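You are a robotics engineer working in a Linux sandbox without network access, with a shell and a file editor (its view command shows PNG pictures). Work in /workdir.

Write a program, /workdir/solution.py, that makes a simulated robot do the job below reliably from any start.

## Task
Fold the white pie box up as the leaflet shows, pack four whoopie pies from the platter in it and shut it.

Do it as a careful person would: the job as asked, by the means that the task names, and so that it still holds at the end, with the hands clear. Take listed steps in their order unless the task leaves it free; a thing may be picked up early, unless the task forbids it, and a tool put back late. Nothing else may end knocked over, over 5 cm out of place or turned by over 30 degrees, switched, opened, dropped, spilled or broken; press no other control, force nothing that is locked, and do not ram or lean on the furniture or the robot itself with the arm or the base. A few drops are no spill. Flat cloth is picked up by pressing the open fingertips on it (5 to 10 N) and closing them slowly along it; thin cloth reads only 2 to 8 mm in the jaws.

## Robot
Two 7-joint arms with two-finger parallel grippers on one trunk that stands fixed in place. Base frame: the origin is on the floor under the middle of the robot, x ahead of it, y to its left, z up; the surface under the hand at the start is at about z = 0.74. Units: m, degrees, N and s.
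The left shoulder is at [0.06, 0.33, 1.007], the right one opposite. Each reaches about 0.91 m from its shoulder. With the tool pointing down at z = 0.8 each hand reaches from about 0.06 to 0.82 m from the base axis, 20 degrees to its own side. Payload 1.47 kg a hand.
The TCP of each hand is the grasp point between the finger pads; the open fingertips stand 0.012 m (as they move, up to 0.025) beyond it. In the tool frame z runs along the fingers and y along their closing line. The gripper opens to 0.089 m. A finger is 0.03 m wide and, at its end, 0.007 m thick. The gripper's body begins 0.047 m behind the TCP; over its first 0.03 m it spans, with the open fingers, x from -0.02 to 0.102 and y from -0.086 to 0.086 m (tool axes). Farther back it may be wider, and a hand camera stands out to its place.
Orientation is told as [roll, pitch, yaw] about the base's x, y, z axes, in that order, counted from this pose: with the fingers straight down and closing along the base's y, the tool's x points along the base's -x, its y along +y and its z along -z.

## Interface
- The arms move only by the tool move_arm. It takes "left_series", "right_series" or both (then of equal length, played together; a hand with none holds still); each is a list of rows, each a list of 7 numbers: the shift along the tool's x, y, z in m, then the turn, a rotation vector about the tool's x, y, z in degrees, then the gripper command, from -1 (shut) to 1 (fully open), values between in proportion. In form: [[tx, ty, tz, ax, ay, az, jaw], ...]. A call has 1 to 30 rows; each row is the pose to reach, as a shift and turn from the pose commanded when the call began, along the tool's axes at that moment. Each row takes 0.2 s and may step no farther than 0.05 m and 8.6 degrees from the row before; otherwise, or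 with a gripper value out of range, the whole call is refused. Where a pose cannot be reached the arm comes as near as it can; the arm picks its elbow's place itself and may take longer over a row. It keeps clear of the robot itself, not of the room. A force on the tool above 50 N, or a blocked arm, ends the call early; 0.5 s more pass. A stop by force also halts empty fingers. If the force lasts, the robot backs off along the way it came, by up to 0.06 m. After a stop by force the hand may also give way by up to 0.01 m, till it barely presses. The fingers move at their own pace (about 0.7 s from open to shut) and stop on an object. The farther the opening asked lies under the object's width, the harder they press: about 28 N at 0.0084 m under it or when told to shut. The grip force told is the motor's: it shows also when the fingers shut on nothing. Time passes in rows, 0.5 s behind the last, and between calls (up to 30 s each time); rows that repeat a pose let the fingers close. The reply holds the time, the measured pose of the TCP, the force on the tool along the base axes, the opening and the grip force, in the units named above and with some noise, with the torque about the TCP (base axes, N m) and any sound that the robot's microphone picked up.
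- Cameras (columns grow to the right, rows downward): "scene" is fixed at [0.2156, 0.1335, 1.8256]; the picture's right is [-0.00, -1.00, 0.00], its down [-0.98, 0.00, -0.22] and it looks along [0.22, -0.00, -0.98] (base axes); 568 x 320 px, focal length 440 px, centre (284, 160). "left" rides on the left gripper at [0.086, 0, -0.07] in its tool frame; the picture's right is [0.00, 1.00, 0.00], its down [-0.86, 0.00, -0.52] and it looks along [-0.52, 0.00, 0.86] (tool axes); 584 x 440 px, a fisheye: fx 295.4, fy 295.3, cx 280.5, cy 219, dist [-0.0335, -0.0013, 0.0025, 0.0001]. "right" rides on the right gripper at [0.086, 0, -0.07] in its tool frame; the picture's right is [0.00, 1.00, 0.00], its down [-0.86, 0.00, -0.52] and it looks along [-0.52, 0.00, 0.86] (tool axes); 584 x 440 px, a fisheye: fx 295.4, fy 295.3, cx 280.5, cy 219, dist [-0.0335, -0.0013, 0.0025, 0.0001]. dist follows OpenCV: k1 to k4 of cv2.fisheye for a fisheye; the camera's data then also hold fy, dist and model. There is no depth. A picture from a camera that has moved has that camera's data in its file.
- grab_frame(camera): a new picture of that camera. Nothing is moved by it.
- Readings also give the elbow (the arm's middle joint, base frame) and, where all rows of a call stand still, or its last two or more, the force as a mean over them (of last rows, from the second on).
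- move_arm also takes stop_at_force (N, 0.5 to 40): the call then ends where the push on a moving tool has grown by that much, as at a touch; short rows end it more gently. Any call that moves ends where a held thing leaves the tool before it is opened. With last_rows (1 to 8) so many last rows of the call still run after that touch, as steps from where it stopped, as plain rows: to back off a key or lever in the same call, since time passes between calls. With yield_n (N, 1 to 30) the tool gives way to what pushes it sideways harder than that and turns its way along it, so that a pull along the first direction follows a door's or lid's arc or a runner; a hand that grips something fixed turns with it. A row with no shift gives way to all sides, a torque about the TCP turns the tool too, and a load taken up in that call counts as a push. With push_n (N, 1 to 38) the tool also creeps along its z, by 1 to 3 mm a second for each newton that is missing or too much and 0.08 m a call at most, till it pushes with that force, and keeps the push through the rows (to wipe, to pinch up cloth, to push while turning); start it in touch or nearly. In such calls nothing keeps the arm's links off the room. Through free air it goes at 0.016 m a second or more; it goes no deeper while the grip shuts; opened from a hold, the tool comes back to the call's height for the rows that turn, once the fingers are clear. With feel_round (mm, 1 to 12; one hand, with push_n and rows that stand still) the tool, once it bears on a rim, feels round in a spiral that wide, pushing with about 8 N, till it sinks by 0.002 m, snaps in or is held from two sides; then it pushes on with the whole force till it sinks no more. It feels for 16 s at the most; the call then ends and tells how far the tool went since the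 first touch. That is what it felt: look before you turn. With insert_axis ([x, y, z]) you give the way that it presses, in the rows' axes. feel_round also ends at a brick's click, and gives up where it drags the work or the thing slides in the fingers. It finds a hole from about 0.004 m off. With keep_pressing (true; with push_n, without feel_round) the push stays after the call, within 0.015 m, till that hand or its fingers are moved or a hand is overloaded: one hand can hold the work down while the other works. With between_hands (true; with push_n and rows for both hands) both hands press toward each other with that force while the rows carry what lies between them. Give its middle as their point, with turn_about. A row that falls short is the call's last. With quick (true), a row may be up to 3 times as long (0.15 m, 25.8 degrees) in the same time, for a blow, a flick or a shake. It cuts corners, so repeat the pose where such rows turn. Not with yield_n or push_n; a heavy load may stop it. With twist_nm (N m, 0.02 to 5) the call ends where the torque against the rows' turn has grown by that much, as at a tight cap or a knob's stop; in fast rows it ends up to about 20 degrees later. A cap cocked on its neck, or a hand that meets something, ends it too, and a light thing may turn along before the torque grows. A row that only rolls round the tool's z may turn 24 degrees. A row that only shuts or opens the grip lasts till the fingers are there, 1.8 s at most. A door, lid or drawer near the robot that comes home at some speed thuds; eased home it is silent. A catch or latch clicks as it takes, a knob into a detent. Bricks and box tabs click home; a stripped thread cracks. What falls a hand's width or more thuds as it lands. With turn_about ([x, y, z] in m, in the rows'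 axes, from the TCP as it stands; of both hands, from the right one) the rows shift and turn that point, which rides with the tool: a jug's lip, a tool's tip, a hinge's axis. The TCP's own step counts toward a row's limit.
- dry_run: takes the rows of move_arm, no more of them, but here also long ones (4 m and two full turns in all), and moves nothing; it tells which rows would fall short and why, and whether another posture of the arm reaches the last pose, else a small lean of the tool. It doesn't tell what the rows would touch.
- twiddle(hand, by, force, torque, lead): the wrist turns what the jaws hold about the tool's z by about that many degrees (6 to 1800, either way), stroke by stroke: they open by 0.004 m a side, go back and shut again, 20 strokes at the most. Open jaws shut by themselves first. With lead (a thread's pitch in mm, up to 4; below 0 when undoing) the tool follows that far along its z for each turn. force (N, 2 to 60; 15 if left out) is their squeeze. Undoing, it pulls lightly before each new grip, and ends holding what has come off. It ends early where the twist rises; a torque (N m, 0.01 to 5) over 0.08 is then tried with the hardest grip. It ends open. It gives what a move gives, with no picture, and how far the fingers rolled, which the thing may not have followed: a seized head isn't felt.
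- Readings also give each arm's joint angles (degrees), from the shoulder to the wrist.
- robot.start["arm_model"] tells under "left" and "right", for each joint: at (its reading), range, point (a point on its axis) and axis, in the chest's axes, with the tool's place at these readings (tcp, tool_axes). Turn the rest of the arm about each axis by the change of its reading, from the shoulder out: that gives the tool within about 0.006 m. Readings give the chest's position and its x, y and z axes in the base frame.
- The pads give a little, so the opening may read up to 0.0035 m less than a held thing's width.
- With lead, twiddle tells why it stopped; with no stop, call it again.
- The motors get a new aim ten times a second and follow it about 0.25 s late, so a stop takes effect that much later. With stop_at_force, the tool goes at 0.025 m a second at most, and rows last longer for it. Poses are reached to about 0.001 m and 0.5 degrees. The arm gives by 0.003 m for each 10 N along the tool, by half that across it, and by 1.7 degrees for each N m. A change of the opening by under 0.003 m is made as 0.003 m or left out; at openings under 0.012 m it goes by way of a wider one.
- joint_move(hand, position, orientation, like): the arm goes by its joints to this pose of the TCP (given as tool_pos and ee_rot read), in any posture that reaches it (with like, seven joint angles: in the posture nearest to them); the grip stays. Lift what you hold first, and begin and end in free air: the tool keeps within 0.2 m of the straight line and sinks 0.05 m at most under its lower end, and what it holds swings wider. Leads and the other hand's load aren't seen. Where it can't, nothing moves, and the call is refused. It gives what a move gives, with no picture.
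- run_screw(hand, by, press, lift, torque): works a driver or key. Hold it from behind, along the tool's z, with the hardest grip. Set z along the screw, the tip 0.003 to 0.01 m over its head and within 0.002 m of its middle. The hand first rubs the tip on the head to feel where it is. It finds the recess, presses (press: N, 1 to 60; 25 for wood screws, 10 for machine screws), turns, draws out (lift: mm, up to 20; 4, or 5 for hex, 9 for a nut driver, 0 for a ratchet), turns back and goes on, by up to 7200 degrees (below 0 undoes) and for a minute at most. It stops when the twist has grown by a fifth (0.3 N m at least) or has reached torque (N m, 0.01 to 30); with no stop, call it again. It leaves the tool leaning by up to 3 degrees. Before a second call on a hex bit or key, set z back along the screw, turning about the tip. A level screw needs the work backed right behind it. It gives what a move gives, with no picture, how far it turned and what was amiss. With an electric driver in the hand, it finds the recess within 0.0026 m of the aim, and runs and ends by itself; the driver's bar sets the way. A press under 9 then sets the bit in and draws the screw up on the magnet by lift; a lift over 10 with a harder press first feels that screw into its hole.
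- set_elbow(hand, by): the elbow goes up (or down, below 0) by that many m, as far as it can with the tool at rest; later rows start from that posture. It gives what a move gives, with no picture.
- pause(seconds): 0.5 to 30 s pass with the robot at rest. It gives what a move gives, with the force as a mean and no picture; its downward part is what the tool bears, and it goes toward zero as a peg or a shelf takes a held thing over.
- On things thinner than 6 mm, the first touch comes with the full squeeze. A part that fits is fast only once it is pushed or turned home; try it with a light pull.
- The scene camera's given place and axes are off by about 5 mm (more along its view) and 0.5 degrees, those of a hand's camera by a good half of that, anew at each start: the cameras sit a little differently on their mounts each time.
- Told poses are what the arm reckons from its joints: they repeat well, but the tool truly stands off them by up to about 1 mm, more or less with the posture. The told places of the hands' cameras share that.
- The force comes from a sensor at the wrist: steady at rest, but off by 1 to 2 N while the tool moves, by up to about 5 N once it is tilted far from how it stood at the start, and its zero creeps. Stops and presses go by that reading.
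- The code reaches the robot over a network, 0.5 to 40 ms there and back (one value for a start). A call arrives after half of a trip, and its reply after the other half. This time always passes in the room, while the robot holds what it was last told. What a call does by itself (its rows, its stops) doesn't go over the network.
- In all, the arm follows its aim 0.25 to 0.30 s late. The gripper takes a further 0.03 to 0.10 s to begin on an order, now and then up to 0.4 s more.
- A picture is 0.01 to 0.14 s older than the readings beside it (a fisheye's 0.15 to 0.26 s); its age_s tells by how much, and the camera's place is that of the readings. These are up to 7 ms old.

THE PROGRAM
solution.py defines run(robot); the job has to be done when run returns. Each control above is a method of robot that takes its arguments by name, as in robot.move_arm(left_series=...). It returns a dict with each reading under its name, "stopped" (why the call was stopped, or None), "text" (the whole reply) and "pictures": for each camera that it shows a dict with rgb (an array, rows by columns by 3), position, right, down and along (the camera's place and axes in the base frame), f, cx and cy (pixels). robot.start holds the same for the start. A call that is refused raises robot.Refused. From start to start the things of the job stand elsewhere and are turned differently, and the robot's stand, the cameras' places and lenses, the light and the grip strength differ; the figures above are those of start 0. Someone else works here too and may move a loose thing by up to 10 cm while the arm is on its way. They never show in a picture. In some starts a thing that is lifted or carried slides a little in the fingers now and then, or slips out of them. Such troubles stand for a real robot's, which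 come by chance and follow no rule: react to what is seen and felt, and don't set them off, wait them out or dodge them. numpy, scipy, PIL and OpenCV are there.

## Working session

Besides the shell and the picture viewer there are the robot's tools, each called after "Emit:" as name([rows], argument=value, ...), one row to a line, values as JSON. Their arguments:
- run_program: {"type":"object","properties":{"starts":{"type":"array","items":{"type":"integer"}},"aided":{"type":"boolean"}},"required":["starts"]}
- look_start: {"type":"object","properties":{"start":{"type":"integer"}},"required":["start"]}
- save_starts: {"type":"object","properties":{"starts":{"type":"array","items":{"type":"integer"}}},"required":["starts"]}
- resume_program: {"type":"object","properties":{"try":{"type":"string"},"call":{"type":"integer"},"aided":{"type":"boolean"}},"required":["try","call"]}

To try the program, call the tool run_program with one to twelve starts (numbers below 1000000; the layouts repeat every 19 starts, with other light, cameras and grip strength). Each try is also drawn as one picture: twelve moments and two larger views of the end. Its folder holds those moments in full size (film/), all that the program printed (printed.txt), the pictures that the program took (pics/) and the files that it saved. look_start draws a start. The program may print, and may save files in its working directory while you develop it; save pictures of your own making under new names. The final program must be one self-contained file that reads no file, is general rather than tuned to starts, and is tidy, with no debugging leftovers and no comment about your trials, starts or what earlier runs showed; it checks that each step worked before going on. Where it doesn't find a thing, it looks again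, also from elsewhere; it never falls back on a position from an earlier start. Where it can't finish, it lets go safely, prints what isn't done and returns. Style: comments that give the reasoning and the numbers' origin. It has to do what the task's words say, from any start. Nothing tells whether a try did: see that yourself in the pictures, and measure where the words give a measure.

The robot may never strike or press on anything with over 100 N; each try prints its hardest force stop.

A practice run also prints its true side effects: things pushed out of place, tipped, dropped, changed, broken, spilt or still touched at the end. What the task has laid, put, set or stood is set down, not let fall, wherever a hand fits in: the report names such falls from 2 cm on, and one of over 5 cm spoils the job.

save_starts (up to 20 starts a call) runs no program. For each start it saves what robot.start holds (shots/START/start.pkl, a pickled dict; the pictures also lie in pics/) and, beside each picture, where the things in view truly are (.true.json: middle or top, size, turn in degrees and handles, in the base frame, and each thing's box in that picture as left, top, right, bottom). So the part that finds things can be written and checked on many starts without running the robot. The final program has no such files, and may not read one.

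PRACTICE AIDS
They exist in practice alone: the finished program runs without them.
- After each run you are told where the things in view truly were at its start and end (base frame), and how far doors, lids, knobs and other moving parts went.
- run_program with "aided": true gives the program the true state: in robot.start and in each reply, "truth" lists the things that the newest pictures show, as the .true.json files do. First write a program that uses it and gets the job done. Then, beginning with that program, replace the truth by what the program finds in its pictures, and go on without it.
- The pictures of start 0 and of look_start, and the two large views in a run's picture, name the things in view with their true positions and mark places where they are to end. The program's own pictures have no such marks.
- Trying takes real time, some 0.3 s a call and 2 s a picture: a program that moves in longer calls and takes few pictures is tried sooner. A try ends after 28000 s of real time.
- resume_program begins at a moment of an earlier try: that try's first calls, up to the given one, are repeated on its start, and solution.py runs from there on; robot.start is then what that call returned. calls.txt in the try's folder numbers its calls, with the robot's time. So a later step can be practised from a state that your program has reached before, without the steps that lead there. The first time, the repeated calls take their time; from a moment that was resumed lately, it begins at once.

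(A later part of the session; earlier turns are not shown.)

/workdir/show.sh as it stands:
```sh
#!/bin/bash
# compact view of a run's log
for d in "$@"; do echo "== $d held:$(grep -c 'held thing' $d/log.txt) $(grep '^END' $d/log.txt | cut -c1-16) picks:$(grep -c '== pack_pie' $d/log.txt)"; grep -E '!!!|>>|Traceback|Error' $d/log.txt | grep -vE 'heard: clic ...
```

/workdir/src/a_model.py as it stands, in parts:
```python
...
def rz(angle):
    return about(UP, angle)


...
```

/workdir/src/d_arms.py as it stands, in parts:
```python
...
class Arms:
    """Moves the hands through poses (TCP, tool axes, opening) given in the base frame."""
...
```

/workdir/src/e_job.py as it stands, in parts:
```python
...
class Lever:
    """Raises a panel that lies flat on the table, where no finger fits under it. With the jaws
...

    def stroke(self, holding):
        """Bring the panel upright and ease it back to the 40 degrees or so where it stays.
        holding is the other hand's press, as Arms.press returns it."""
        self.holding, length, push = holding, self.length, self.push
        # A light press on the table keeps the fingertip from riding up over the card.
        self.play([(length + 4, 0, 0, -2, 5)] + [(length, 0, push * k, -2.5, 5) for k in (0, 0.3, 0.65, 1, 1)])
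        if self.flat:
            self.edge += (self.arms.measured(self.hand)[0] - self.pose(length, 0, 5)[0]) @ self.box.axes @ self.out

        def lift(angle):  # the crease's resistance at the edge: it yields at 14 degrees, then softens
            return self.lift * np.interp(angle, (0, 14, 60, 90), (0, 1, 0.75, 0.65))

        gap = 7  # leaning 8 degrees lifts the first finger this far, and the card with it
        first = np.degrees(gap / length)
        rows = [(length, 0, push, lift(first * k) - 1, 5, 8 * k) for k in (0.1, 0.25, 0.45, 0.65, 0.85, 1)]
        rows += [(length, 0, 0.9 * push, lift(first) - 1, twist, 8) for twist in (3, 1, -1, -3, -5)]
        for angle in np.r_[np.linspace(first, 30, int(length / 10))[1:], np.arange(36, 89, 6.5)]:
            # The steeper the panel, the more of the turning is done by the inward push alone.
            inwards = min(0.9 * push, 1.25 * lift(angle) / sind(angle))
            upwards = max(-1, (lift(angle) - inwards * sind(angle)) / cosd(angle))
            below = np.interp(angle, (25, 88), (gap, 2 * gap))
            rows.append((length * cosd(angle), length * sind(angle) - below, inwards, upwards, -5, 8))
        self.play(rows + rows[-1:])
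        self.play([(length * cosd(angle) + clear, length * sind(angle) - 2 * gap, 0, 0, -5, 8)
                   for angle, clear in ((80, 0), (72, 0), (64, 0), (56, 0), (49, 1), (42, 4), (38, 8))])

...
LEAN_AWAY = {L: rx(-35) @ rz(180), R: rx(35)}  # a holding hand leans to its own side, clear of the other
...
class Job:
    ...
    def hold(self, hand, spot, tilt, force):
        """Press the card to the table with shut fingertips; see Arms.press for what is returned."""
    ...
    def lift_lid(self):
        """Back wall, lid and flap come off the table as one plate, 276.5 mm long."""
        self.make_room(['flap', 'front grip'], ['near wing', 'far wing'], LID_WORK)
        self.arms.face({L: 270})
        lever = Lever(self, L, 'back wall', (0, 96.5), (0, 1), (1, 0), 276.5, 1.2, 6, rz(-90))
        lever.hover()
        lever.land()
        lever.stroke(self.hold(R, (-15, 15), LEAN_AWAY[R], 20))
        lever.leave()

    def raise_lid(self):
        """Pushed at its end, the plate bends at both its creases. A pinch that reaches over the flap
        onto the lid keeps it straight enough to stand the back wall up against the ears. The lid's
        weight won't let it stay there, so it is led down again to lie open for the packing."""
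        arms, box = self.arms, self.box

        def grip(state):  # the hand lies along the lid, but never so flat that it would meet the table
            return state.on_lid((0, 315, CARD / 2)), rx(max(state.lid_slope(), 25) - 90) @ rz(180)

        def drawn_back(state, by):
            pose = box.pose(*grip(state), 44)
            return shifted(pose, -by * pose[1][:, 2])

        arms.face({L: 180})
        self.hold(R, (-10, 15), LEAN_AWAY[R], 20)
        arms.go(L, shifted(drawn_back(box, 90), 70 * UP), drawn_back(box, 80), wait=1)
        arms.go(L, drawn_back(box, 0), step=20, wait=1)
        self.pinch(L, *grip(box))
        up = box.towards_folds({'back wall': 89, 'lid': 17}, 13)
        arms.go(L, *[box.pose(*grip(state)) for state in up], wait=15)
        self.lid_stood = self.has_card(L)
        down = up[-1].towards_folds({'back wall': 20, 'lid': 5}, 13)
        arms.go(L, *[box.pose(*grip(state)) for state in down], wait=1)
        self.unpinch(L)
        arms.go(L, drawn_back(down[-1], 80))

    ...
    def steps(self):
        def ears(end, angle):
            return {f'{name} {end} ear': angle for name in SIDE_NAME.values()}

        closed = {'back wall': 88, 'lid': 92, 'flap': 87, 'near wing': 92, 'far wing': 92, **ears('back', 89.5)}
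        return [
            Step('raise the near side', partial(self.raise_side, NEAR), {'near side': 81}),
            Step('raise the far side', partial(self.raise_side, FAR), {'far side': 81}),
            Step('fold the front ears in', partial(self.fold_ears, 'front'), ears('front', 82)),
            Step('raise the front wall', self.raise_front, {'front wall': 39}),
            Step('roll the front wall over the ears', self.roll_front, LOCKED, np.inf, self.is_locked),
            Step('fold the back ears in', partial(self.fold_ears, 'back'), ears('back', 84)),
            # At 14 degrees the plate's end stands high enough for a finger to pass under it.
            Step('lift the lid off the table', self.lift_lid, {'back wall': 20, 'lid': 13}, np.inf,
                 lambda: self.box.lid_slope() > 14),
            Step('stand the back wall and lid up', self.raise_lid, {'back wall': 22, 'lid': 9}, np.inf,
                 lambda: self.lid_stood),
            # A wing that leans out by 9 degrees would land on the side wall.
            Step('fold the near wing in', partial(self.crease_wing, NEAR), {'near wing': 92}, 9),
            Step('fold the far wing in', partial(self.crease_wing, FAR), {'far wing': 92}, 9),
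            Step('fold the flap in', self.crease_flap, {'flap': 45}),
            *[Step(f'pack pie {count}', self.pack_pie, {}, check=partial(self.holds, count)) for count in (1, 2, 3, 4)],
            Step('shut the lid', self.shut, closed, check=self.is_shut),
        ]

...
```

```bash
cd /workdir; sed -n '/== lift_lid/,/== crease_wing 1/p' runs/059_start39/log.txt | grep -v "jm\|LOOK" | sed 's/ j7 [-0-9]* e[0-9]*//g; s/^ *//' | cut -c1-200
```

```text
== lift_lid call 2
#3 t301 lift_lid:1197<carry_out:1458 | l [ -0.8 182.7 254.9] F[-0.3 -0.  -0.1] w88.9 g0.1 {'wall top': 87.4, 'inner wall': 91.8, 'front wall': 89.4, 'near front ear': 89.6, 'near back ear': 84.1, 'far
#4 t302 lift_lid:1197<carry_out:1458 | l [ -1.  182.9 254.9] F[-0.9 -0.2  0.1] w88.9 g0.1 
#5 t304 hover:796<lift_lid:1199 | l [ -1.2 399.5  79.5] F[-0.3 -0.  -0.1] w40.3 g0.0 
#6 t306 land:801<lift_lid:1200 | l [ -0.9 398.3   8.1] F[-0.5 -0.   0.1] w40.3 g0.0 
#7 t307 land:802<lift_lid:1200 | l [ -0.4 398.    0.1] F[-0.5 -0.3  0.2] w40.3 g0.0 
#8 t309 hold:984<lift_lid:1201 | r [-14.9  14.9  89.7] F[-0.   0.1 -0.4] w0.0 g18.1 
#9 t310 hold:986<lift_lid:1201 | r [-14.6  15.8  11.1] F[ 0.3  0.  -0.4] w0.0 g18.1 
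#10 t312 hold:987<lift_lid:1201 | r [-15.6  14.6   5.6] F[-0.5  0.1  0.9] w0.0 g18.1 
#11 t313 hold:987<lift_lid:1201 | r [-15.2  14.7   4.2] F[-0.1  0.5 15.9] w0.0 g17.9 
#12 t315 play:812<stroke:822 | l [ -0.8 390.7   0.6] F[-0.9  8.6  1.9] w40.3 g0.0 | r [-15.2  14.7   4.1] F[ 1.3 -3.2 16.3] w0.0 g17.7 
#13 t322 play:812<stroke:839 | l [ -0.1 369.2 102.8] F[0.1 3.3 0.7] w40.3 g0.6 | r [-15.5  14.6   4.1] F[ 1.  -1.6 15.1] w0.0 g18.1 {'flap': 1.9, 'back wall': 11.3}
#14 t326 play:812<stroke:839 | l [ -0.1 122.4 265.5] F[-0.7 -0.   0. ] w40.3 g0.0 | r [-15.5  14.6   4.2] F[ 0.5 -0.1 16.7] w0.0 g17.6 {'back wall': 4.4, 'lid': 10.7}
#15 t328 play:812<stroke:840 | l [ -0.6 339.7 160.1] F[-0.7 -0.   0.1] w40.3 g0.0 | r [-15.5  14.7   4.2] F[ 0.1  0.4 16.9] w0.0 g17.7 
#16 t329 leave:845<lift_lid:1202 | l [ -0.6 400.1 215.8] F[-0.4  0.1  0.2] w40.3 g0.0 | r [-15.5  14.7   4.2] F[ 0.1  0.9 16.5] w0.0 g17.8 
== raise_lid call 24
#25 t340 raise_lid:1217<carry_out:1458 | l [ -0.7 179.6 255. ] F[-0.4 -0.   0.3] w88.6 g0.0 
#26 t342 hold:984<raise_lid:1218 | r [-9.6 14.3 90.3] F[ 0.1  0.2 -0.4] w0.0 g17.5 
confirm q 0.99 [ 0.8 -3.1 -0. ]
#28 t343 hold:986<raise_lid:1218 | r [-10.3  15.   11.2] F[-0.1  0.6 -0.5] w0.0 g17.8 
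#29 t345 hold:987<raise_lid:1218 | r [-10.   15.2   5.6] F[-0.2  0.3  0.6] w0.0 g17.6 
#30 t346 hold:987<raise_lid:1218 | r [-9.6 14.9  4.2] F[ 2.   2.  14.6] w0.0 g17.9 
#31 t349 raise_lid:1219<carry_out:1458 | l [ -0.1 380.9  85.7] F[-1.1  2.3  0.8] w43.7 g0.2 | r [-9.7 14.8  4.2] F[ 1.9  1.7 14.8] w0.0 g18.4 
#32 t351 raise_lid:1220<carry_out:1458 | l [ -0.8 308.6  51.7] F[-1.3  2.2  0.7] w43.7 g0.1 | r [-9.7 14.8  4.2] F[ 1.8  1.8 14.8] w0.0 g17.7 
#33 t352 pinch:991<raise_lid:1221 | l [ -0.2 307.9  51. ] F[-1.2  2.1  0.7] w19.6 g0.1 | r [-9.8 14.8  4.2] F[ 1.9  1.5 14.8] w0.0 g17.4 
#34 t353 pinch:992<raise_lid:1221 | l [ -0.4 307.1  51.5] F[-0.8 -0.3  2. ] w4.6 g19.7 | r [-9.8 14.8  4.2] F[ 1.9  1.7 14.8] w0.0 g17.7 {'flap': 6.7, 'lid': 17.4}
#35 t359 raise_lid:1223<carry_out:1458 | l [  0.   51.4 213.1] F[-0.9  1.5 -6. ] w3.2 g19.8 | r [-10.8  14.7   4.2] F[-0.1  0.2 16.5] w0.0 g18.0 {'flap': -0.7, 'back wall': 87.2, 'lid': 19.4, 'near ba
#36 t362 raise_lid:1226<carry_out:1458 | l [  0.3 296.8  90.5] F[0.7 3.1 0.5] w2.8 g19.1 | r [-10.3  14.5   4.2] F[ 0.7  0.4 15.7] w0.0 g17.6 {'lid': 6.1, 'near back ear': 84.1}
#37 t364 unpinch:1002<raise_lid:1227 | l [  0.1 296.5  90.5] F[-1.2  1.9  0.5] w36.0 g0.0 | r [-10.4  14.5   4.2] F[ 0.3  0.1 16.3] w0.0 g17.8 {'lid': 9.8}
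#38 t365 raise_lid:1228<carry_out:1458 | l [ -0.4 367.9 123.8] F[-0.9  1.9  0.3] w44.1 g0.0 | r [-10.4  14.5   4.2] F[ 0.5 -0.5 16.2] w0.0 g18.3 {'back wall': 20.2}
== crease_wing -1 call 45
#46 t376 crease_wing:1255<carry_out:1458 | l [  0.3 180.4 255.1] F[-0.7 -0.   0. ] w88.9 g0.0 | r [  1.8 -89.3 254.9] F[ 0.1 -0.2  0.1] w88.9 g0.1 
#47 t377 crease_wing:1255<carry_out:1458 | l [  0.2 180.4 255. ] F[-0.3 -0.1  0.1] w88.9 g0.0 | r [  1.5 -89.2 254.6] F[ 0.1  0.1 -0.4] w88.9 g0.1 
#48 t378 hover:796<lid_laid_down:1239 | l [-155.9  244.   199.8] F[-0.2 -0.1 -0.1] w39.9 g0.0 
confirm q 1.00 [-0.2  0.6  0.3]
#50 t381 lid_laid_down:1241<crease_wing:1265 | r [ 22.1 204.6  75. ] F[ 0.3 -0.1 -1. ] w0.0 g18.3 
#51 t383 lid_laid_down:1242<crease_wing:1265 | r [ 22.3 227.6   8.7] F[-0.1  0.1  0.2] w0.0 g17.5 {'lid': 5.0, 'Y': 137.0, 'Z': 782.0}
#52 t385 land:801<lid_laid_down:1243 | l [-156.1  244.6    9.7] F[-0.2  0.4 -0.2] w39.9 g0.1 
#53 t387 land:802<lid_laid_down:1243 | l [-156.2  244.6    0.3] F[-0.5  0.1  0. ] w39.9 g0.0 
#54 t388 lid_laid_down:1244<crease_wing:1265 | r [ 22.3 227.5   6. ] F[0.4 0.  0.5] w0.0 g18.3 {'Y': 139.0, 'Z': 787.0}
#55 t390 lid_laid_down:1244<crease_wing:1265 | r [ 22.  227.3   6.2] F[ 1.2  1.5 23. ] w0.0 g18.1 
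#56 t392 play:812<stroke:822 | l [-147.6  244.3    0.6] F[-12.7  -0.1   3.4] w39.9 g0.1 | r [ 22.1 227.3   6.2] F[ 9.2 -1.  23.9] w0.0 g17.7 
#57 t397 play:812<stroke:839 | l [-105.6  245.    32.9] F[-5.7  0.5  2.9] w39.9 g0.0 | r [ 22.  227.3   6.2] F[ 3.8  0.2 23.5] w0.0 g17.5 {'near wing': 91.7}
#58 t399 play:812<stroke:840 | l [-146.4  245.    16.9] F[-0.3  0.3  0.1] w39.9 g0.1 | r [ 22.  227.3   6.2] F[ 1.1  1.8 22.9] w0.0 g17.6 {'near wing': 45.0}
#59 t400 play:812<crease_wing:1267 | l [-144.7  245.3   19.6] F[-0.6  0.3  0.1] w39.9 g0.0 | r [ 21.9 227.3   6.2] F[ 1.4  1.7 22.7] w0.0 g17.8 
#60 t406 play:812<crease_wing:1268 | l [-75.4 245.1  13.5] F[-3.4  0.1  3.5] w39.9 g0.6 | r [ 22.  227.3   6.2] F[ 2.   0.2 23. ] w0.0 g18.1 {'near wing': 159.8}
#61 t407 play:812<crease_wing:1268 | l [-75.3 245.1  13.5] F[-3.3  0.2  3.3] w39.9 g0.2 | r [ 22.  227.3   6.2] F[ 2.   0.2 23. ] w0.0 g17.4 
#62 t410 play:812<crease_wing:1269 | l [-109.7  245.    93.2] F[-0.5 -0.   0. ] w39.9 g0.0 | r [ 21.9 227.3   6.2] F[ 0.9  1.5 23. ] w0.0 g18.0 {'near wing': 92.5}
#63 t411 crease_wing:1270<carry_out:1458 | l [-99.7 339.6 129.9] F[-0.6  0.1  0.2] w39.9 g0.1 | r [ 21.9 227.3   6.2] F[ 0.9  1.  23.2] w0.0 g17.6 
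#64 t412 lid_laid_down:1245<crease_wing:1265 | l [-99.3 339.3 200.3] F[-0.4  0.3  0.2] w39.9 g0.1 | r [ 21.9 227.2   6.2] F[ 0.9  1.4 23.2] w0.0 g17.6 
#65 t414 lid_laid_down:1246<crease_wing:1265 | r [ 21.1 226.5   8.3] F[ 0.1  0.1 -0.1] w0.0 g17.8 {'Y': 137.0, 'Z': 782.0}
#66 t416 lid_laid_down:1247<crease_wing:1265 | r [ 22.4 209.1  67.7] F[ 0.2  0.1 -0.6] w0.0 g18.0 {'lid': 8.1, 'Y': 129.0, 'Z': 741.0}
#67 t417 lid_laid_down:1248<crease_wing:1265 | r [ 21.5 192.6  97.6] F[0.2 0.2 0. ] w0.0 g17.6 
== crease_wing 1 call 73
```

View /workdir/runs/059_start39/film.png

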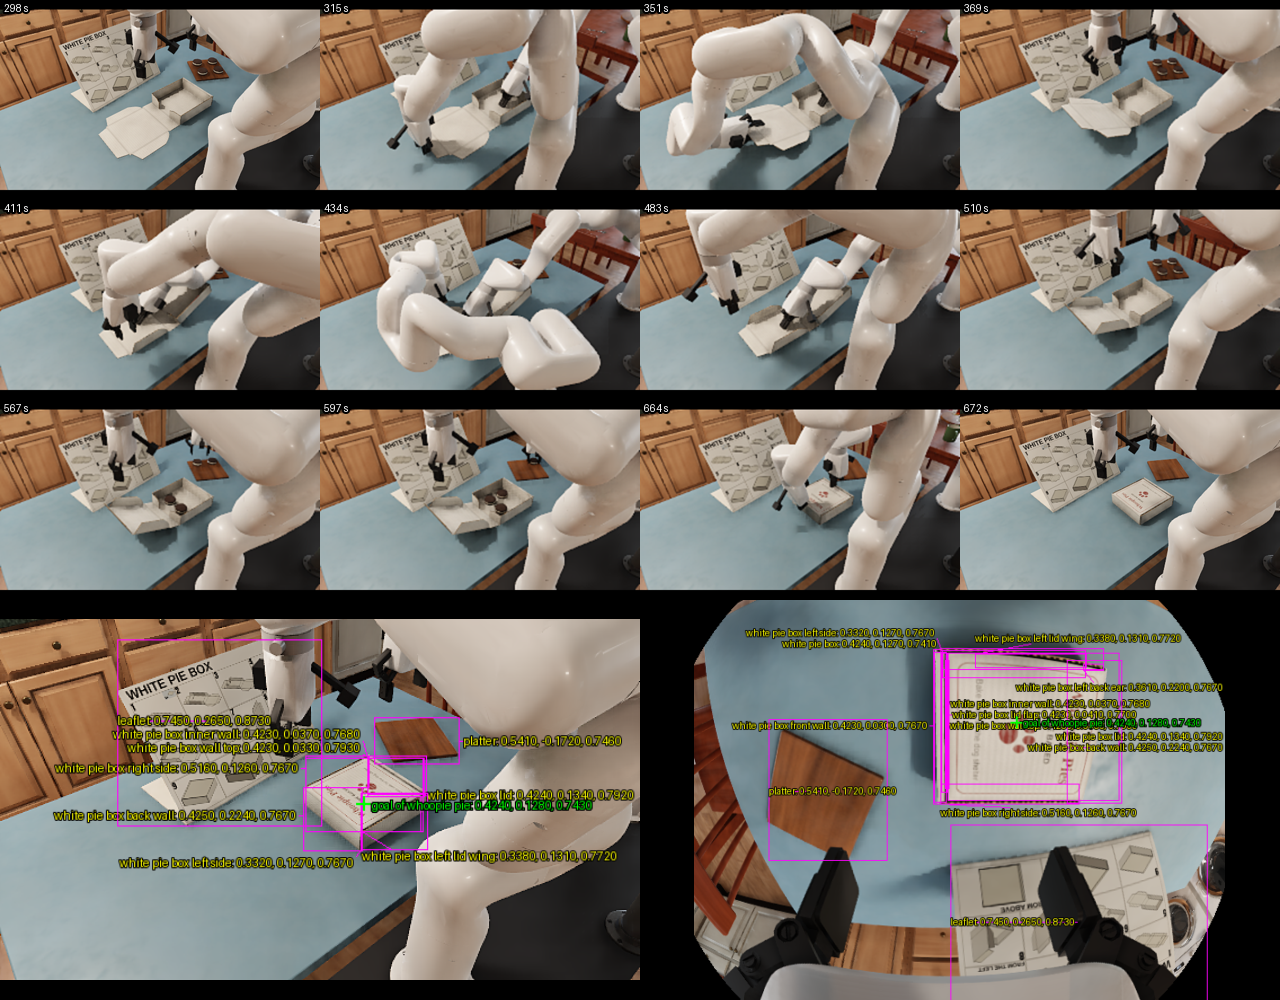

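```bash
cd /workdir; cat > dev/sub.py <<'E'
def sub(path, old, new):
    s = open(path).read()
    assert s.count(old) == 1, (path, old, s.count(old))
    open(path, 'w').write(s.replace(old, new))
A, B, C, D, J = ('src/' + n for n in 'a_model.py b_vision.py c_ground.py d_arms.py e_job.py'.split())
E
python - <<'E'
import sys; sys.path.insert(0,'dev')
from sub import *
sub(J, '''    def stroke(self, holding):
        """Bring the panel upright and ease it back to the 40 degrees or so where it stays.
        holding is the other hand's press, as Arms.press returns it."""''', '''    def stroke(self, holding, top=88):
        """Bring the panel up and ease it back; from upright it stays at 40 degrees or so. holding
        is the other hand's press, as Arms.press returns it."""''')
sub(J, "np.arange(36, 89, 6.5)]", "np.arange(36, top + 1, 6.5)]")
sub(J, "((80, 0), (72, 0), (64, 0), (56, 0), (49, 1), (42, 4), (38, 8))])", "((80, 0), (70, 0), (60, 0), (50, 1), (42, 4), (38, 8)) if angle < top])")
sub(J, '''        """Back wall, lid and flap come off the table as one plate, 276.5 mm long."""''',
'''        """Get the lid's end off the table, to be taken hold of. Pushed at its end, it may bend at
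        either of its creases. The stroke is laid round the nearer one: if the other gives too, the
        edge only rides higher on the finger, whereas the other way round it would slip off."""''')
sub(J, "Lever(self, L, 'back wall', (0, 96.5), (0, 1), (1, 0), 276.5, 1.2, 6, rz(-90))", "Lever(self, L, 'lid', (0, 147.7), (0, 1), (1, 0), 225.3, 1.3, 6, rz(-90))")
sub(J, "lever.stroke(self.hold(R, (-15, 15), LEAN_AWAY[R], 20))", "lever.stroke(self.hold(R, (-15, 15), LEAN_AWAY[R], 20), top=62)")
sub(J, '''        """Pushed at its end, the plate bends at both its creases. A pinch that reaches over the flap
        onto the lid keeps it straight enough to stand the back wall up against the ears. The lid's
        weight won't let it stay there, so it is led down again to lie open for the packing."""''',
'''        """A pinch that reaches over the flap onto the lid steers both its creases, and so stands the
        back wall up against the ears. Spring and weight won't let it stay there, so the lid is led
        back to lie open at about 30 degrees."""''')
sub(J, "self.lift_lid, {'back wall': 20, 'lid': 13}", "self.lift_lid, {'back wall': 2, 'lid': 21}")
sub(J, "# At 14 degrees the plate's end stands", "# At 14 degrees the lid's end stands")
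E
awk 'length>120{print FILENAME": "FNR}' src/*.py; cat src/*.py dev/dbg.py > solution.py; python -c "import solution"
```

```text
(no output)
```

Emit:
run_program(starts=[52,53,54,55], aided=true)

```text
start 52: the program ran to its end; ended at 89 s after 72 calls; force stops 0; side effects: none; picture: runs/060_start52/film.png
truly, at the start (base frame, m): white pie box middle [0.448, 0.243, 0.741], turned 27.0 degrees; whoopie pie middle [0.497, -0.177, 0.766], turned 54.0 degrees; white pie box inside top [0.447, 0.244, 0.743], turned 27.0 degrees; whoopie pie middle [0.46, -0.093, 0.766], turned -156.0 degrees; whoopie pie middle [0.381, -0.128, 0.766], turned -86.0 degrees; whoopie pie middle [0.418, -0.212, 0.766], turned -16.0 degrees; white pie box right side middle [0.553, 0.296, 0.741], turned to 0.0 degrees (shut 90.0, open 0.0); white pie box front wall middle [0.503, 0.134, 0.741], turned to -0.0 degrees (shut 90.0, open 0.0); white pie box back wall middle [0.393, 0.352, 0.741], turned to -0.0 degrees (shut 90.0, open 0.0); white pie box left side middle [0.343, 0.19, 0.741], turned to 0.0 degrees (shut 90.0, open 0.0); white pie box wall top middle [0.516, 0.108, 0.741], turned to -0.0 degrees (shut 90.0, open 0.0); white pie box right front ear middle [0.608, 0.186, 0.741], turned to -0.0 degrees (shut 90.0, open 0.0); white pie box right back ear middle [0.498, 0.404, 0.741], turned to 0.0 degrees (shut 90.0, open 0.0); white pie box inner wall middle [0.529, 0.082, 0.741], turned to 0.0 degrees (shut 90.0, open 0.0); white pie box left front ear middle [0.399, 0.081, 0.741], turned to -0.0 degrees (shut 90.0, open 0.0); platter middle [0.439, -0.153, 0.746], turned -156.0 degrees
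truly, at the end (base frame, m): white pie box middle [0.435, 0.259, 0.742], turned 6.0 degrees; whoopie pie middle [0.497, -0.177, 0.766], turned 54.0 degrees; white pie box inside top [0.435, 0.26, 0.743], turned 6.0 degrees; whoopie pie middle [0.46, -0.093, 0.766], turned -156.0 degrees; whoopie pie middle [0.381, -0.128, 0.766], turned -86.0 degrees; whoopie pie middle [0.418, -0.212, 0.766], turned -16.0 degrees; white pie box lid middle [0.409, 0.496, 0.741], turned to 0.0 degrees (shut 90.0, open 0.0); white pie box front wall middle [0.449, 0.137, 0.741], turned to 0.0 degrees (shut 90.0, open 0.0); white pie box left side middle [0.319, 0.245, 0.742], turned to 0.0 degrees (shut 90.0, open 0.0); white pie box left lid wing middle [0.302, 0.488, 0.742], turned to 0.0 degrees (shut 90.0, open 0.0); white pie box right lid wing middle [0.515, 0.512, 0.742], turned to 0.0 degrees (shut 90.0, open 0.0); white pie box back wall middle [0.422, 0.38, 0.742], turned to -0.0 degrees (shut 90.0, open 0.0); white pie box wall top middle [0.452, 0.108, 0.742], turned to 0.1 degrees (shut 90.0, open 0.0); white pie box left front ear middle [0.333, 0.124, 0.742], turned to 0.0 degrees (shut 90.0, open 0.0); white pie box lid flap middle [0.396, 0.608, 0.742], turned to 0.0 degrees (shut 90.0, open 0.0); white pie box inner wall middle [0.456, 0.08, 0.742], turned to 0.0 degrees (shut 90.0, open 0.0)
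truly, parts that move: white pie box right side turns from 90 (shut) to 0 (open) degrees: 0 at the start, 0 to 0 on the way, 0 at the end; white pie box front wall turns from 90 (shut) to 0 (open) degrees: -0 at the start, -0 to -0 on the way, 0 at the end; white pie box back wall turns from 90 (shut) to 0 (open) degrees: -0 at the start, -0 to -0 on the way, -0 at the end; white pie box left side turns from 90 (shut) to 0 (open) degrees: 0 at the start, 0 to 0 on the way, 0 at the end; white pie box wall top turns from 90 (shut) to 0 (open) degrees: -0 at the start, -0 to 0.1 on the way, 0.1 at the end; white pie box right front ear turns from 90 (shut) to 0 (open) degrees: -0 at the start, -0 to -0 on the way, 0 at the end; white pie box right back ear turns from 90 (shut) to 0 (open) degrees: 0 at the start, 0 to 0 on the way, 0 at the end; white pie box inner wall turns from 90 (shut) to 0 (open) degrees: 0 at the start, 0 to 0 on the way, 0 at the end

start 53: the program ran to its end; ended at 679 s after 410 calls; force stops 0; side effects: none; picture: runs/060_start53/film.png
truly, at the start (base frame, m): white pie box middle [0.387, 0.213, 0.741], turned -7.0 degrees; whoopie pie middle [0.401, -0.102, 0.766], turned 122.0 degrees; white pie box inside top [0.387, 0.214, 0.743], turned -7.0 degrees; whoopie pie middle [0.309, -0.106, 0.766], turned -88.0 degrees; whoopie pie middle [0.313, -0.192, 0.766], turned -18.0 degrees; whoopie pie middle [0.405, -0.188, 0.766], turned 52.0 degrees; white pie box right front ear middle [0.489, 0.078, 0.741], turned to -0.0 degrees (shut 90.0, open 0.0); white pie box front wall middle [0.373, 0.091, 0.741], turned to -0.0 degrees (shut 90.0, open 0.0); white pie box right side middle [0.503, 0.199, 0.741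], turned to 0.0 degrees (shut 90.0, open 0.0); white pie box wall top middle [0.37, 0.063, 0.741], turned to -0.0 degrees (shut 90.0, open 0.0); white pie box inner wall middle [0.366, 0.034, 0.741], turned to 0.0 degrees (shut 90.0, open 0.0); white pie box left front ear middle [0.257, 0.104, 0.741], turned to -0.0 degrees (shut 90.0, open 0.0); white pie box left side middle [0.27, 0.226, 0.741], turned to 0.0 degrees (shut 90.0, open 0.0); white pie box right back ear middle [0.517, 0.32, 0.741], turned to 0.0 degrees (shut 90.0, open 0.0); white pie box back wall middle [0.401, 0.334, 0.741], turned to -0.0 degrees (shut 90.0, open 0.0); platter middle [0.357, -0.147, 0.746], turned -88.0 degrees
truly, at the end (base frame, m): white pie box middle [0.407, 0.168, 0.741], turned 0.0 degrees; white pie box inside top [0.407, 0.17, 0.743], turned 0.0 degrees; white pie box wall top middle [0.406, 0.075, 0.793], turned to 89.2 degrees (shut 90.0, open 0.0); white pie box lid middle [0.407, 0.175, 0.792], turned to 92.9 degrees (shut 90.0, open 0.0); white pie box lid flap middle [0.406, 0.083, 0.77], turned to 86.8 degrees (shut 90.0, open 0.0); white pie box inner wall middle [0.406, 0.079, 0.767], turned to 90.0 degrees (shut 90.0, open 0.0); white pie box front wall middle [0.406, 0.071, 0.767], turned to 89.4 degrees (shut 90.0, open 0.0); white pie box left front ear middle [0.344, 0.075, 0.767], turned to 89.6 degrees (shut 90.0, open 0.0); white pie box back wall middle [0.407, 0.266, 0.767], turned to 87.6 degrees (shut 90.0, open 0.0); white pie box left back ear middle [0.344, 0.262, 0.767], turned to 89.5 degrees (shut 90.0, open 0.0); white pie box right lid wing middle [0.493, 0.172, 0.772], turned to 92.5 degrees (shut 90.0, open 0.0); white pie box left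 lid wing middle [0.32, 0.172, 0.772], turned to 92.0 degrees (shut 90.0, open 0.0); white pie box right side middle [0.498, 0.168, 0.767], turned to 89.3 degrees (shut 90.0, open 0.0); white pie box left side middle [0.315, 0.168, 0.767], turned to 89.3 degrees (shut 90.0, open 0.0); leaflet middle [0.696, 0.299, 0.873], turned -90.0 degrees; platter middle [0.357, -0.147, 0.746], turned -88.0 degrees
truly, parts that move: white pie box right front ear turns from 90 (shut) to 0 (open) degrees: -0 at the start, -15 to 148.1 on the way, 89.6 at the end; white pie box front wall turns from 90 (shut) to 0 (open) degrees: -0 at the start, -0 to 90.7 on the way, 89.4 at the end; white pie box right side turns from 90 (shut) to 0 (open) degrees: 0 at the start, 0 to 141.8 on the way, 89.3 at the end; white pie box wall top turns from 90 (shut) to 0 (open) degrees: -0 at the start, -0 to 97.8 on the way, 89.2 at the end; white pie box inner wall turns from 90 (shut) to 0 (open) degrees: 0 at the start, 0 to 109.5 on the way, 90 at the end; white pie box left front ear turns from 90 (shut) to 0 (open) degrees: -0 at the start, -16.1 to 142.3 on the way, 89.6 at the end; white pie box left side turns from 90 (shut) to 0 (open) degrees: 0 at the start, 0 to 142 on the way, 89.3 at the end; white pie box right back ear turns from 90 (shut) to 0 (open) degrees: 0 at the start, -15 to 148.1 on the way, 89.5 at the end

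start 54: the program ran to its end; ended at 780 s after 475 calls; force stops 0; side effects: none; picture: runs/060_start54/film.png
truly, at the start (base frame, m): white pie box middle [0.414, 0.165, 0.741], turned 0.0 degrees; whoopie pie middle [0.496, -0.146, 0.766], turned 120.0 degrees; white pie box inside top [0.414, 0.167, 0.743], turned 0.0 degrees; whoopie pie middle [0.384, -0.203, 0.766], turned -20.0 degrees; whoopie pie middle [0.415, -0.116, 0.766], turned -170.0 degrees; whoopie pie middle [0.464, -0.232, 0.766], turned 50.0 degrees; white pie box front wall middle [0.413, 0.043, 0.741], turned to -0.0 degrees (shut 90.0, open 0.0); white pie box right side middle [0.531, 0.164, 0.741], turned to 0.0 degrees (shut 90.0, open 0.0); white pie box wall top middle [0.413, 0.014, 0.741], turned to -0.0 degrees (shut 90.0, open 0.0); white pie box right front ear middle [0.53, 0.042, 0.741], turned to -0.0 degrees (shut 90.0, open 0.0); white pie box inner wall middle [0.413, -0.014, 0.741], turned to 0.0 degrees (shut 90.0, open 0.0); white pie box left side middle [0.297, 0.166, 0.741], turned to 0.0 degrees (shut 90.0, open 0.0); white pie box back wall middle [0.415, 0.287, 0.741], turned to -0.0 degrees (shut 90.0, open 0.0); white pie box left front ear middle [0.296, 0.043, 0.741], turned to -0.0 degrees (shut 90.0, open 0.0); white pie box right back ear middle [0.532, 0.286, 0.741], turned to 0.0 degrees (shut 90.0, open 0.0); platter middle [0.44, -0.174, 0.746], turned -20.0 degrees
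truly, at the end (base frame, m): white pie box middle [0.38, 0.129, 0.741], turned 0.0 degrees; white pie box inside top [0.38, 0.131, 0.743], turned 0.0 degrees; white pie box wall top middle [0.38, 0.036, 0.793], turned to 84.1 degrees (shut 90.0, open 0.0); white pie box lid middle [0.38, 0.136, 0.792], turned to 92.5 degrees (shut 90.0, open 0.0); white pie box lid flap middle [0.38, 0.044, 0.771], turned to 87.2 degrees (shut 90.0, open 0.0); white pie box inner wall middle [0.38, 0.04, 0.768], turned to 95.0 degrees (shut 90.0, open 0.0); white pie box front wall middle [0.38, 0.032, 0.767], turned to 89.5 degrees (shut 90.0, open 0.0); white pie box left front ear middle [0.317, 0.036, 0.767], turned to 89.6 degrees (shut 90.0, open 0.0); white pie box back wall middle [0.38, 0.227, 0.767], turned to 87.5 degrees (shut 90.0, open 0.0); white pie box left back ear middle [0.316, 0.223, 0.767], turned to 89.6 degrees (shut 90.0, open 0.0); white pie box left lid wing middle [0.293, 0.133, 0.772], turned to 91.9 degrees (shut 90.0, open 0.0); white pie box right lid wing middle [0.466, 0.133, 0.772], turned to 91.6 degrees (shut 90.0, open 0.0); white pie box left side middle [0.288, 0.129, 0.767], turned to 89.3 degrees (shut 90.0, open 0.0); white pie box right side middle [0.472, 0.129, 0.767], turned to 89.3 degrees (shut 90.0, open 0.0); leaflet middle [0.672, 0.326, 0.873], turned -85.0 degrees; platter middle [0.44, -0.174, 0.746], turned -20.0 degrees
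truly, parts that move: white pie box front wall turns from 90 (shut) to 0 (open) degrees: -0 at the start, -0 to 90.6 on the way, 89.5 at the end; white pie box right side turns from 90 (shut) to 0 (open) degrees: 0 at the start, 0 to 141.6 on the way, 89.3 at the end; white pie box wall top turns from 90 (shut) to 0 (open) degrees: -0 at the start, -0 to 96.4 on the way, 84.1 at the end; white pie box right front ear turns from 90 (shut) to 0 (open) degrees: -0 at the start, -14.6 to 143.1 on the way, 89.6 at the end; white pie box inner wall turns from 90 (shut) to 0 (open) degrees: 0 at the start, 0 to 110.2 on the way, 95 at the end; white pie box left side turns from 90 (shut) to 0 (open) degrees: 0 at the start, 0 to 141.1 on the way, 89.3 at the end; white pie box back wall turns from 90 (shut) to 0 (open) degrees: -0 at the start, -0.4 to 90.5 on the way, 87.5 at the end; white pie box left front ear turns from 90 (shut) to 0 (open) degrees: -0 at the start, -13.6 to 145.3 on the way, 89.6 at the end

start 55: the program ran to its end; ended at 730 s after 431 calls; force stops 0; side effects: none; picture: runs/060_start55/film.png
truly, at the start (base frame, m): white pie box middle [0.504, 0.29, 0.741], turned -2.0 degrees; whoopie pie middle [0.57, -0.162, 0.766], turned -21.0 degrees; white pie box inside top [0.504, 0.291, 0.743], turned -2.0 degrees; whoopie pie middle [0.572, -0.076, 0.766], turned -91.0 degrees; whoopie pie middle [0.662, -0.164, 0.766], turned 49.0 degrees; whoopie pie middle [0.664, -0.078, 0.766], turned 119.0 degrees; white pie box front wall middle [0.499, 0.167, 0.741], turned to -0.0 degrees (shut 90.0, open 0.0); white pie box wall top middle [0.498, 0.139, 0.741], turned to -0.0 degrees (shut 90.0, open 0.0); white pie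 box left side middle [0.386, 0.294, 0.741], turned to 0.0 degrees (shut 90.0, open 0.0); white pie box right side middle [0.621, 0.285, 0.741], turned to 0.0 degrees (shut 90.0, open 0.0); white pie box left front ear middle [0.382, 0.172, 0.741], turned to -0.0 degrees (shut 90.0, open 0.0); white pie box inner wall middle [0.496, 0.11, 0.741], turned to 0.0 degrees (shut 90.0, open 0.0); white pie box right front ear middle [0.616, 0.162, 0.741], turned to -0.0 degrees (shut 90.0, open 0.0); white pie box back wall middle [0.508, 0.412, 0.741], turned to -0.0 degrees (shut 90.0, open 0.0); white pie box left back ear middle [0.392, 0.416, 0.741], turned to 0.0 degrees (shut 90.0, open 0.0); white pie box right back ear middle [0.625, 0.407, 0.741], turned to 0.0 degrees (shut 90.0, open 0.0)
truly, at the end (base frame, m): white pie box middle [0.475, 0.126, 0.741], turned -1.0 degrees; white pie box inside top [0.475, 0.128, 0.743], turned -1.0 degrees; white pie box wall top middle [0.474, 0.033, 0.793], turned to 86.7 degrees (shut 90.0, open 0.0); white pie box lid middle [0.475, 0.133, 0.792], turned to 92.6 degrees (shut 90.0, open 0.0); white pie box lid flap middle [0.474, 0.041, 0.771], turned to 87.1 degrees (shut 90.0, open 0.0); white pie box inner wall middle [0.474, 0.037, 0.768], turned to 92.5 degrees (shut 90.0, open 0.0); white pie box front wall middle [0.474, 0.029, 0.767], turned to 89.4 degrees (shut 90.0, open 0.0); white pie box left front ear middle [0.411, 0.034, 0.767], turned to 89.6 degrees (shut 90.0, open 0.0); white pie box back wall middle [0.476, 0.224, 0.767], turned to 87.6 degrees (shut 90.0, open 0.0); white pie box left back ear middle [0.413, 0.22, 0.767], turned to 89.6 degrees (shut 90.0, open 0.0); white pie box right lid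 wing middle [0.561, 0.129, 0.772], turned to 93.7 degrees (shut 90.0, open 0.0); white pie box left lid wing middle [0.388, 0.131, 0.772], turned to 91.4 degrees (shut 90.0, open 0.0); white pie box right side middle [0.567, 0.125, 0.767], turned to 89.3 degrees (shut 90.0, open 0.0); white pie box left side middle [0.383, 0.127, 0.767], turned to 89.3 degrees (shut 90.0, open 0.0); platter middle [0.617, -0.12, 0.746], turned -91.0 degrees; leaflet middle [0.806, 0.223, 0.873], turned -98.0 degrees
truly, parts that move: white pie box front wall turns from 90 (shut) to 0 (open) degrees: -0 at the start, -0 to 90.6 on the way, 89.4 at the end; white pie box wall top turns from 90 (shut) to 0 (open) degrees: -0 at the start, -0 to 97.6 on the way, 86.7 at the end; white pie box left side turns from 90 (shut) to 0 (open) degrees: 0 at the start, 0 to 143 on the way, 89.3 at the end; white pie box right side turns from 90 (shut) to 0 (open) degrees: 0 at the start, 0 to 141.8 on the way, 89.3 at the end; white pie box left front ear turns from 90 (shut) to 0 (open) degrees: -0 at the start, -18.6 to 143 on the way, 89.6 at the end; white pie box inner wall turns from 90 (shut) to 0 (open) degrees: 0 at the start, 0 to 109.4 on the way, 92.5 at the end; white pie box right front ear turns from 90 (shut) to 0 (open) degrees: -0 at the start, -15 to 145.1 on the way, 89.6 at the end; white pie box back wall turns from 90 (shut) to 0 (open) degrees: -0 at the start, -0.1 to 90.5 on the way, 87.6 at the end
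```

```bash
cd /workdir; ./show.sh runs/060_*; for d in runs/060_*; do sed -n '/== lift_lid/,/== pack/p' $d/log.txt | grep "LOOK\|== slide" | sed 's/clicks.*//' | cut -c1-170; grep "raise_lid.*'back wall': [78]" $d/log.txt | sed 's/.*{/{/'; grep ^END $d/log.txt; done; grep -h "confirm q" runs/060_*/log.txt | sort | head -12
```

```text
== runs/060_start52 held:0 END 71 89.3 {'li picks:0
!!! While trying to raise the near side: the fingers did not land on the table beside the card.
!!! While trying to raise the near side: the fingers did not land on the table beside the card.
!!! While trying to raise the near side: the fingers did not land on the table beside the card.
   >> 45 ['right hand out of reach, approached as far as the arm can: row 9 (row 9: the arm is stretched; short by 0.03 m and 0.0 degrees)']
   >> REFUSED joint_move it found no way there; nothing moved
   >> 47 ['right hand out of reach, approached as far as the arm can: row 11 (row 11: the arm is stretched; short by 0.024 m and 0.0 degrees)']
!!! While trying to raise the near side: the fingers did not land on the table beside the card.
!!! While trying to raise the near side: the fingers did not land on the table beside the card.
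!!! Giving up: 5 attempts to raise the near side failed. Not done: raise the near side, raise the far side, fold the front ears in, raise the front wall, roll the front wall over the ears, fold the ba
== runs/060_start53 held:1 END 410 678.7 {' picks:4
== runs/060_start54 held:3 END 475 779.9 {' picks:4
!!! While trying to roll the front wall over the ears: the fingertips met nothing.
== runs/060_start55 held:2 END 431 730.4 {' picks:4
END 71 89.3 {'lid': 0.0, 'front wall': 0.0, 'near side': 0.0, 'near wing': 0.0, 'far wing': 0.0, 'back wall': -0.0, 'wall top': 0.1, 'near front ear': 0.0, 'flap': 0.0, 'inner wall': 0.0}
#204 LOOK q 0.99 [408.6 170.    0.5] err [1.6 1.  0.5] {'wall top': (94, 89.3), 'inner wall': (94, 89.9), 'back wall': (0, None), 'lid': (16, 15.4)} 
#224 LOOK q 0.96 [408.5 168.8   0.6] err [1.5 0.8 0.6] {'wall top': (94, 89.2), 'inner wall': (94, 90.0), 'back wall': (19, None), 'lid': (12, 12.3)} 
#252 LOOK q 0.98 [408.9 168.5   0.5] err [1.9 0.5 0.5] {'wall top': (95, 89.2), 'inner wall': (95, 90.0), 'lid': (9, 5.3), 'near wing': (92, 92.6)} 
#278 LOOK q 0.97 [408.8 169.    0.5] err [1.8 1.  0.5] {'wall top': (95, 89.2), 'inner wall': (95, 90.0), 'lid': (8, 4.0), 'far wing': (91, 93.1)} 
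#302 LOOK q 0.95 [408.7 169.3   0.5] err [1.7 1.3 0.5] {'wall top': (96, 89.2), 'inner wall': (95, 90.0), 'lid': (7, 3.3), 'flap': (43, 44.4)} 
{'flap': -1.5, 'back wall': 81.2, 'lid': 26.4, 'near back ear': 88.9, 'Y': 168.0}
END 410 678.7 {'wall top': 89.2, 'lid': 92.9, 'flap': 86.8, 'inner wall': 90.0, 'front wall': 89.4, 'far front ear': 89.6, 'near front ear': 89.6, 'back wall': 87.6, 'far back ear': 89.5, 'near back ear': 89.5}
#258 LOOK q 0.91 [413.5 128.4   0.2] err [-0.5 -0.6  0.2] {'wall top': (80, 84.6), 'back wall': (0, None), 'lid': (16, 15.4), 'far back ear': (78, 83.7)} 
#279 LOOK q 0.8 [413.9 129.6  -0.1] err [-1.1 -0.4 -0.1] {'wall top': (80, 84.6), 'back wall': (21, None), 'lid': (10, 9.2)} 
#307 LOOK q 0.8 [414.3 129.7  -0.2] err [-0.7 -0.3 -0.2] {'wall top': (80, 84.6), 'near wing': (93, 92.5)} 
== slide_tray call 307 4 [380. 130.   0.]
#318 LOOK q 0.89 [379.8 130.3   0. ] err [-0.2 -0.7  0. ] {'wall top': (80, 84.1), 'far back ear': (78, 83.2)} 
#344 LOOK q 0.92 [379.7 130.6   0. ] err [-0.3 -0.4  0. ] {'wall top': (80, 84.1), 'far wing': (91, 92.2)} 
#368 LOOK q 0.87 [379.6 130.6  -0. ] err [-0.4 -0.4 -0. ] {'wall top': (80, 84.1), 'flap': (43, 44.8)} 
{'flap': -0.2, 'back wall': 87.7, 'near back ear': 89.4}
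END 475 779.9 {'wall top': 84.1, 'lid': 92.5, 'flap': 87.2, 'inner wall': 95.0, 'front wall': 89.5, 'near front ear': 89.6, 'far front ear': 89.6, 'back wall': 87.5, 'far back ear': 89.6, 'near back ear': 89.6}
#221 LOOK q 0.99 [477.3 128.2   0.3] err [0.3 0.2 0.3] {'back wall': (1, None), 'lid': (15, 15.8)} 
#242 LOOK q 0.98 [476.8 128.    0.2] err [ 0.8 -0.   0.2] {'back wall': (19, None), 'lid': (12, 12.5)} 
#270 LOOK q 0.99 [476.7 128.5   0.1] err [0.7 0.5 0.1] {'near wing': (92, 91.8)} 
#296 LOOK q 0.91 [476.1 129.5  -0.2] err [0.1 1.5 0.8] {'far wing': (93, 94.3)} 
#320 LOOK q 0.92 [476.  129.6  -0.3] err [0.  1.6 0.7] {'flap': (42, 44.7)} 
{'flap': -1.2, 'back wall': 84.3, 'lid': 23.2, 'near back ear': 89.2}
END 431 730.4 {'wall top': 86.7, 'lid': 92.6, 'flap': 87.1, 'inner wall': 92.5, 'front wall': 89.4, 'far front ear': 89.6, 'near front ear': 89.6, 'back wall': 87.6, 'near back ear': 89.6, 'far wing': 93.7}
   confirm q 0.51 [-0.8 -1.3 -0.1]
   confirm q 0.63 [-0.5  0.5  0.2]
   confirm q 0.67 [0.9 1.8 0.5]
   confirm q 0.80 [ 0.2 -1.3 -0.2]
   confirm q 0.81 [-0.7  0.   0.1]
   confirm q 0.81 [-1.5 -0.5 -0. ]
   confirm q 0.82 [1.5 0.5 0.3]
   confirm q 0.84 [ 0.2  0.7 -0.1]
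   confirm q 0.85 [-0.5 -1.2 -0.1]
   confirm q 0.88 [-1.6 -1.9 -0.2]
   confirm q 0.89 [-2.7  2.3  0.2]
   confirm q 0.90 [ 0.8 -2.7  0. ]
```

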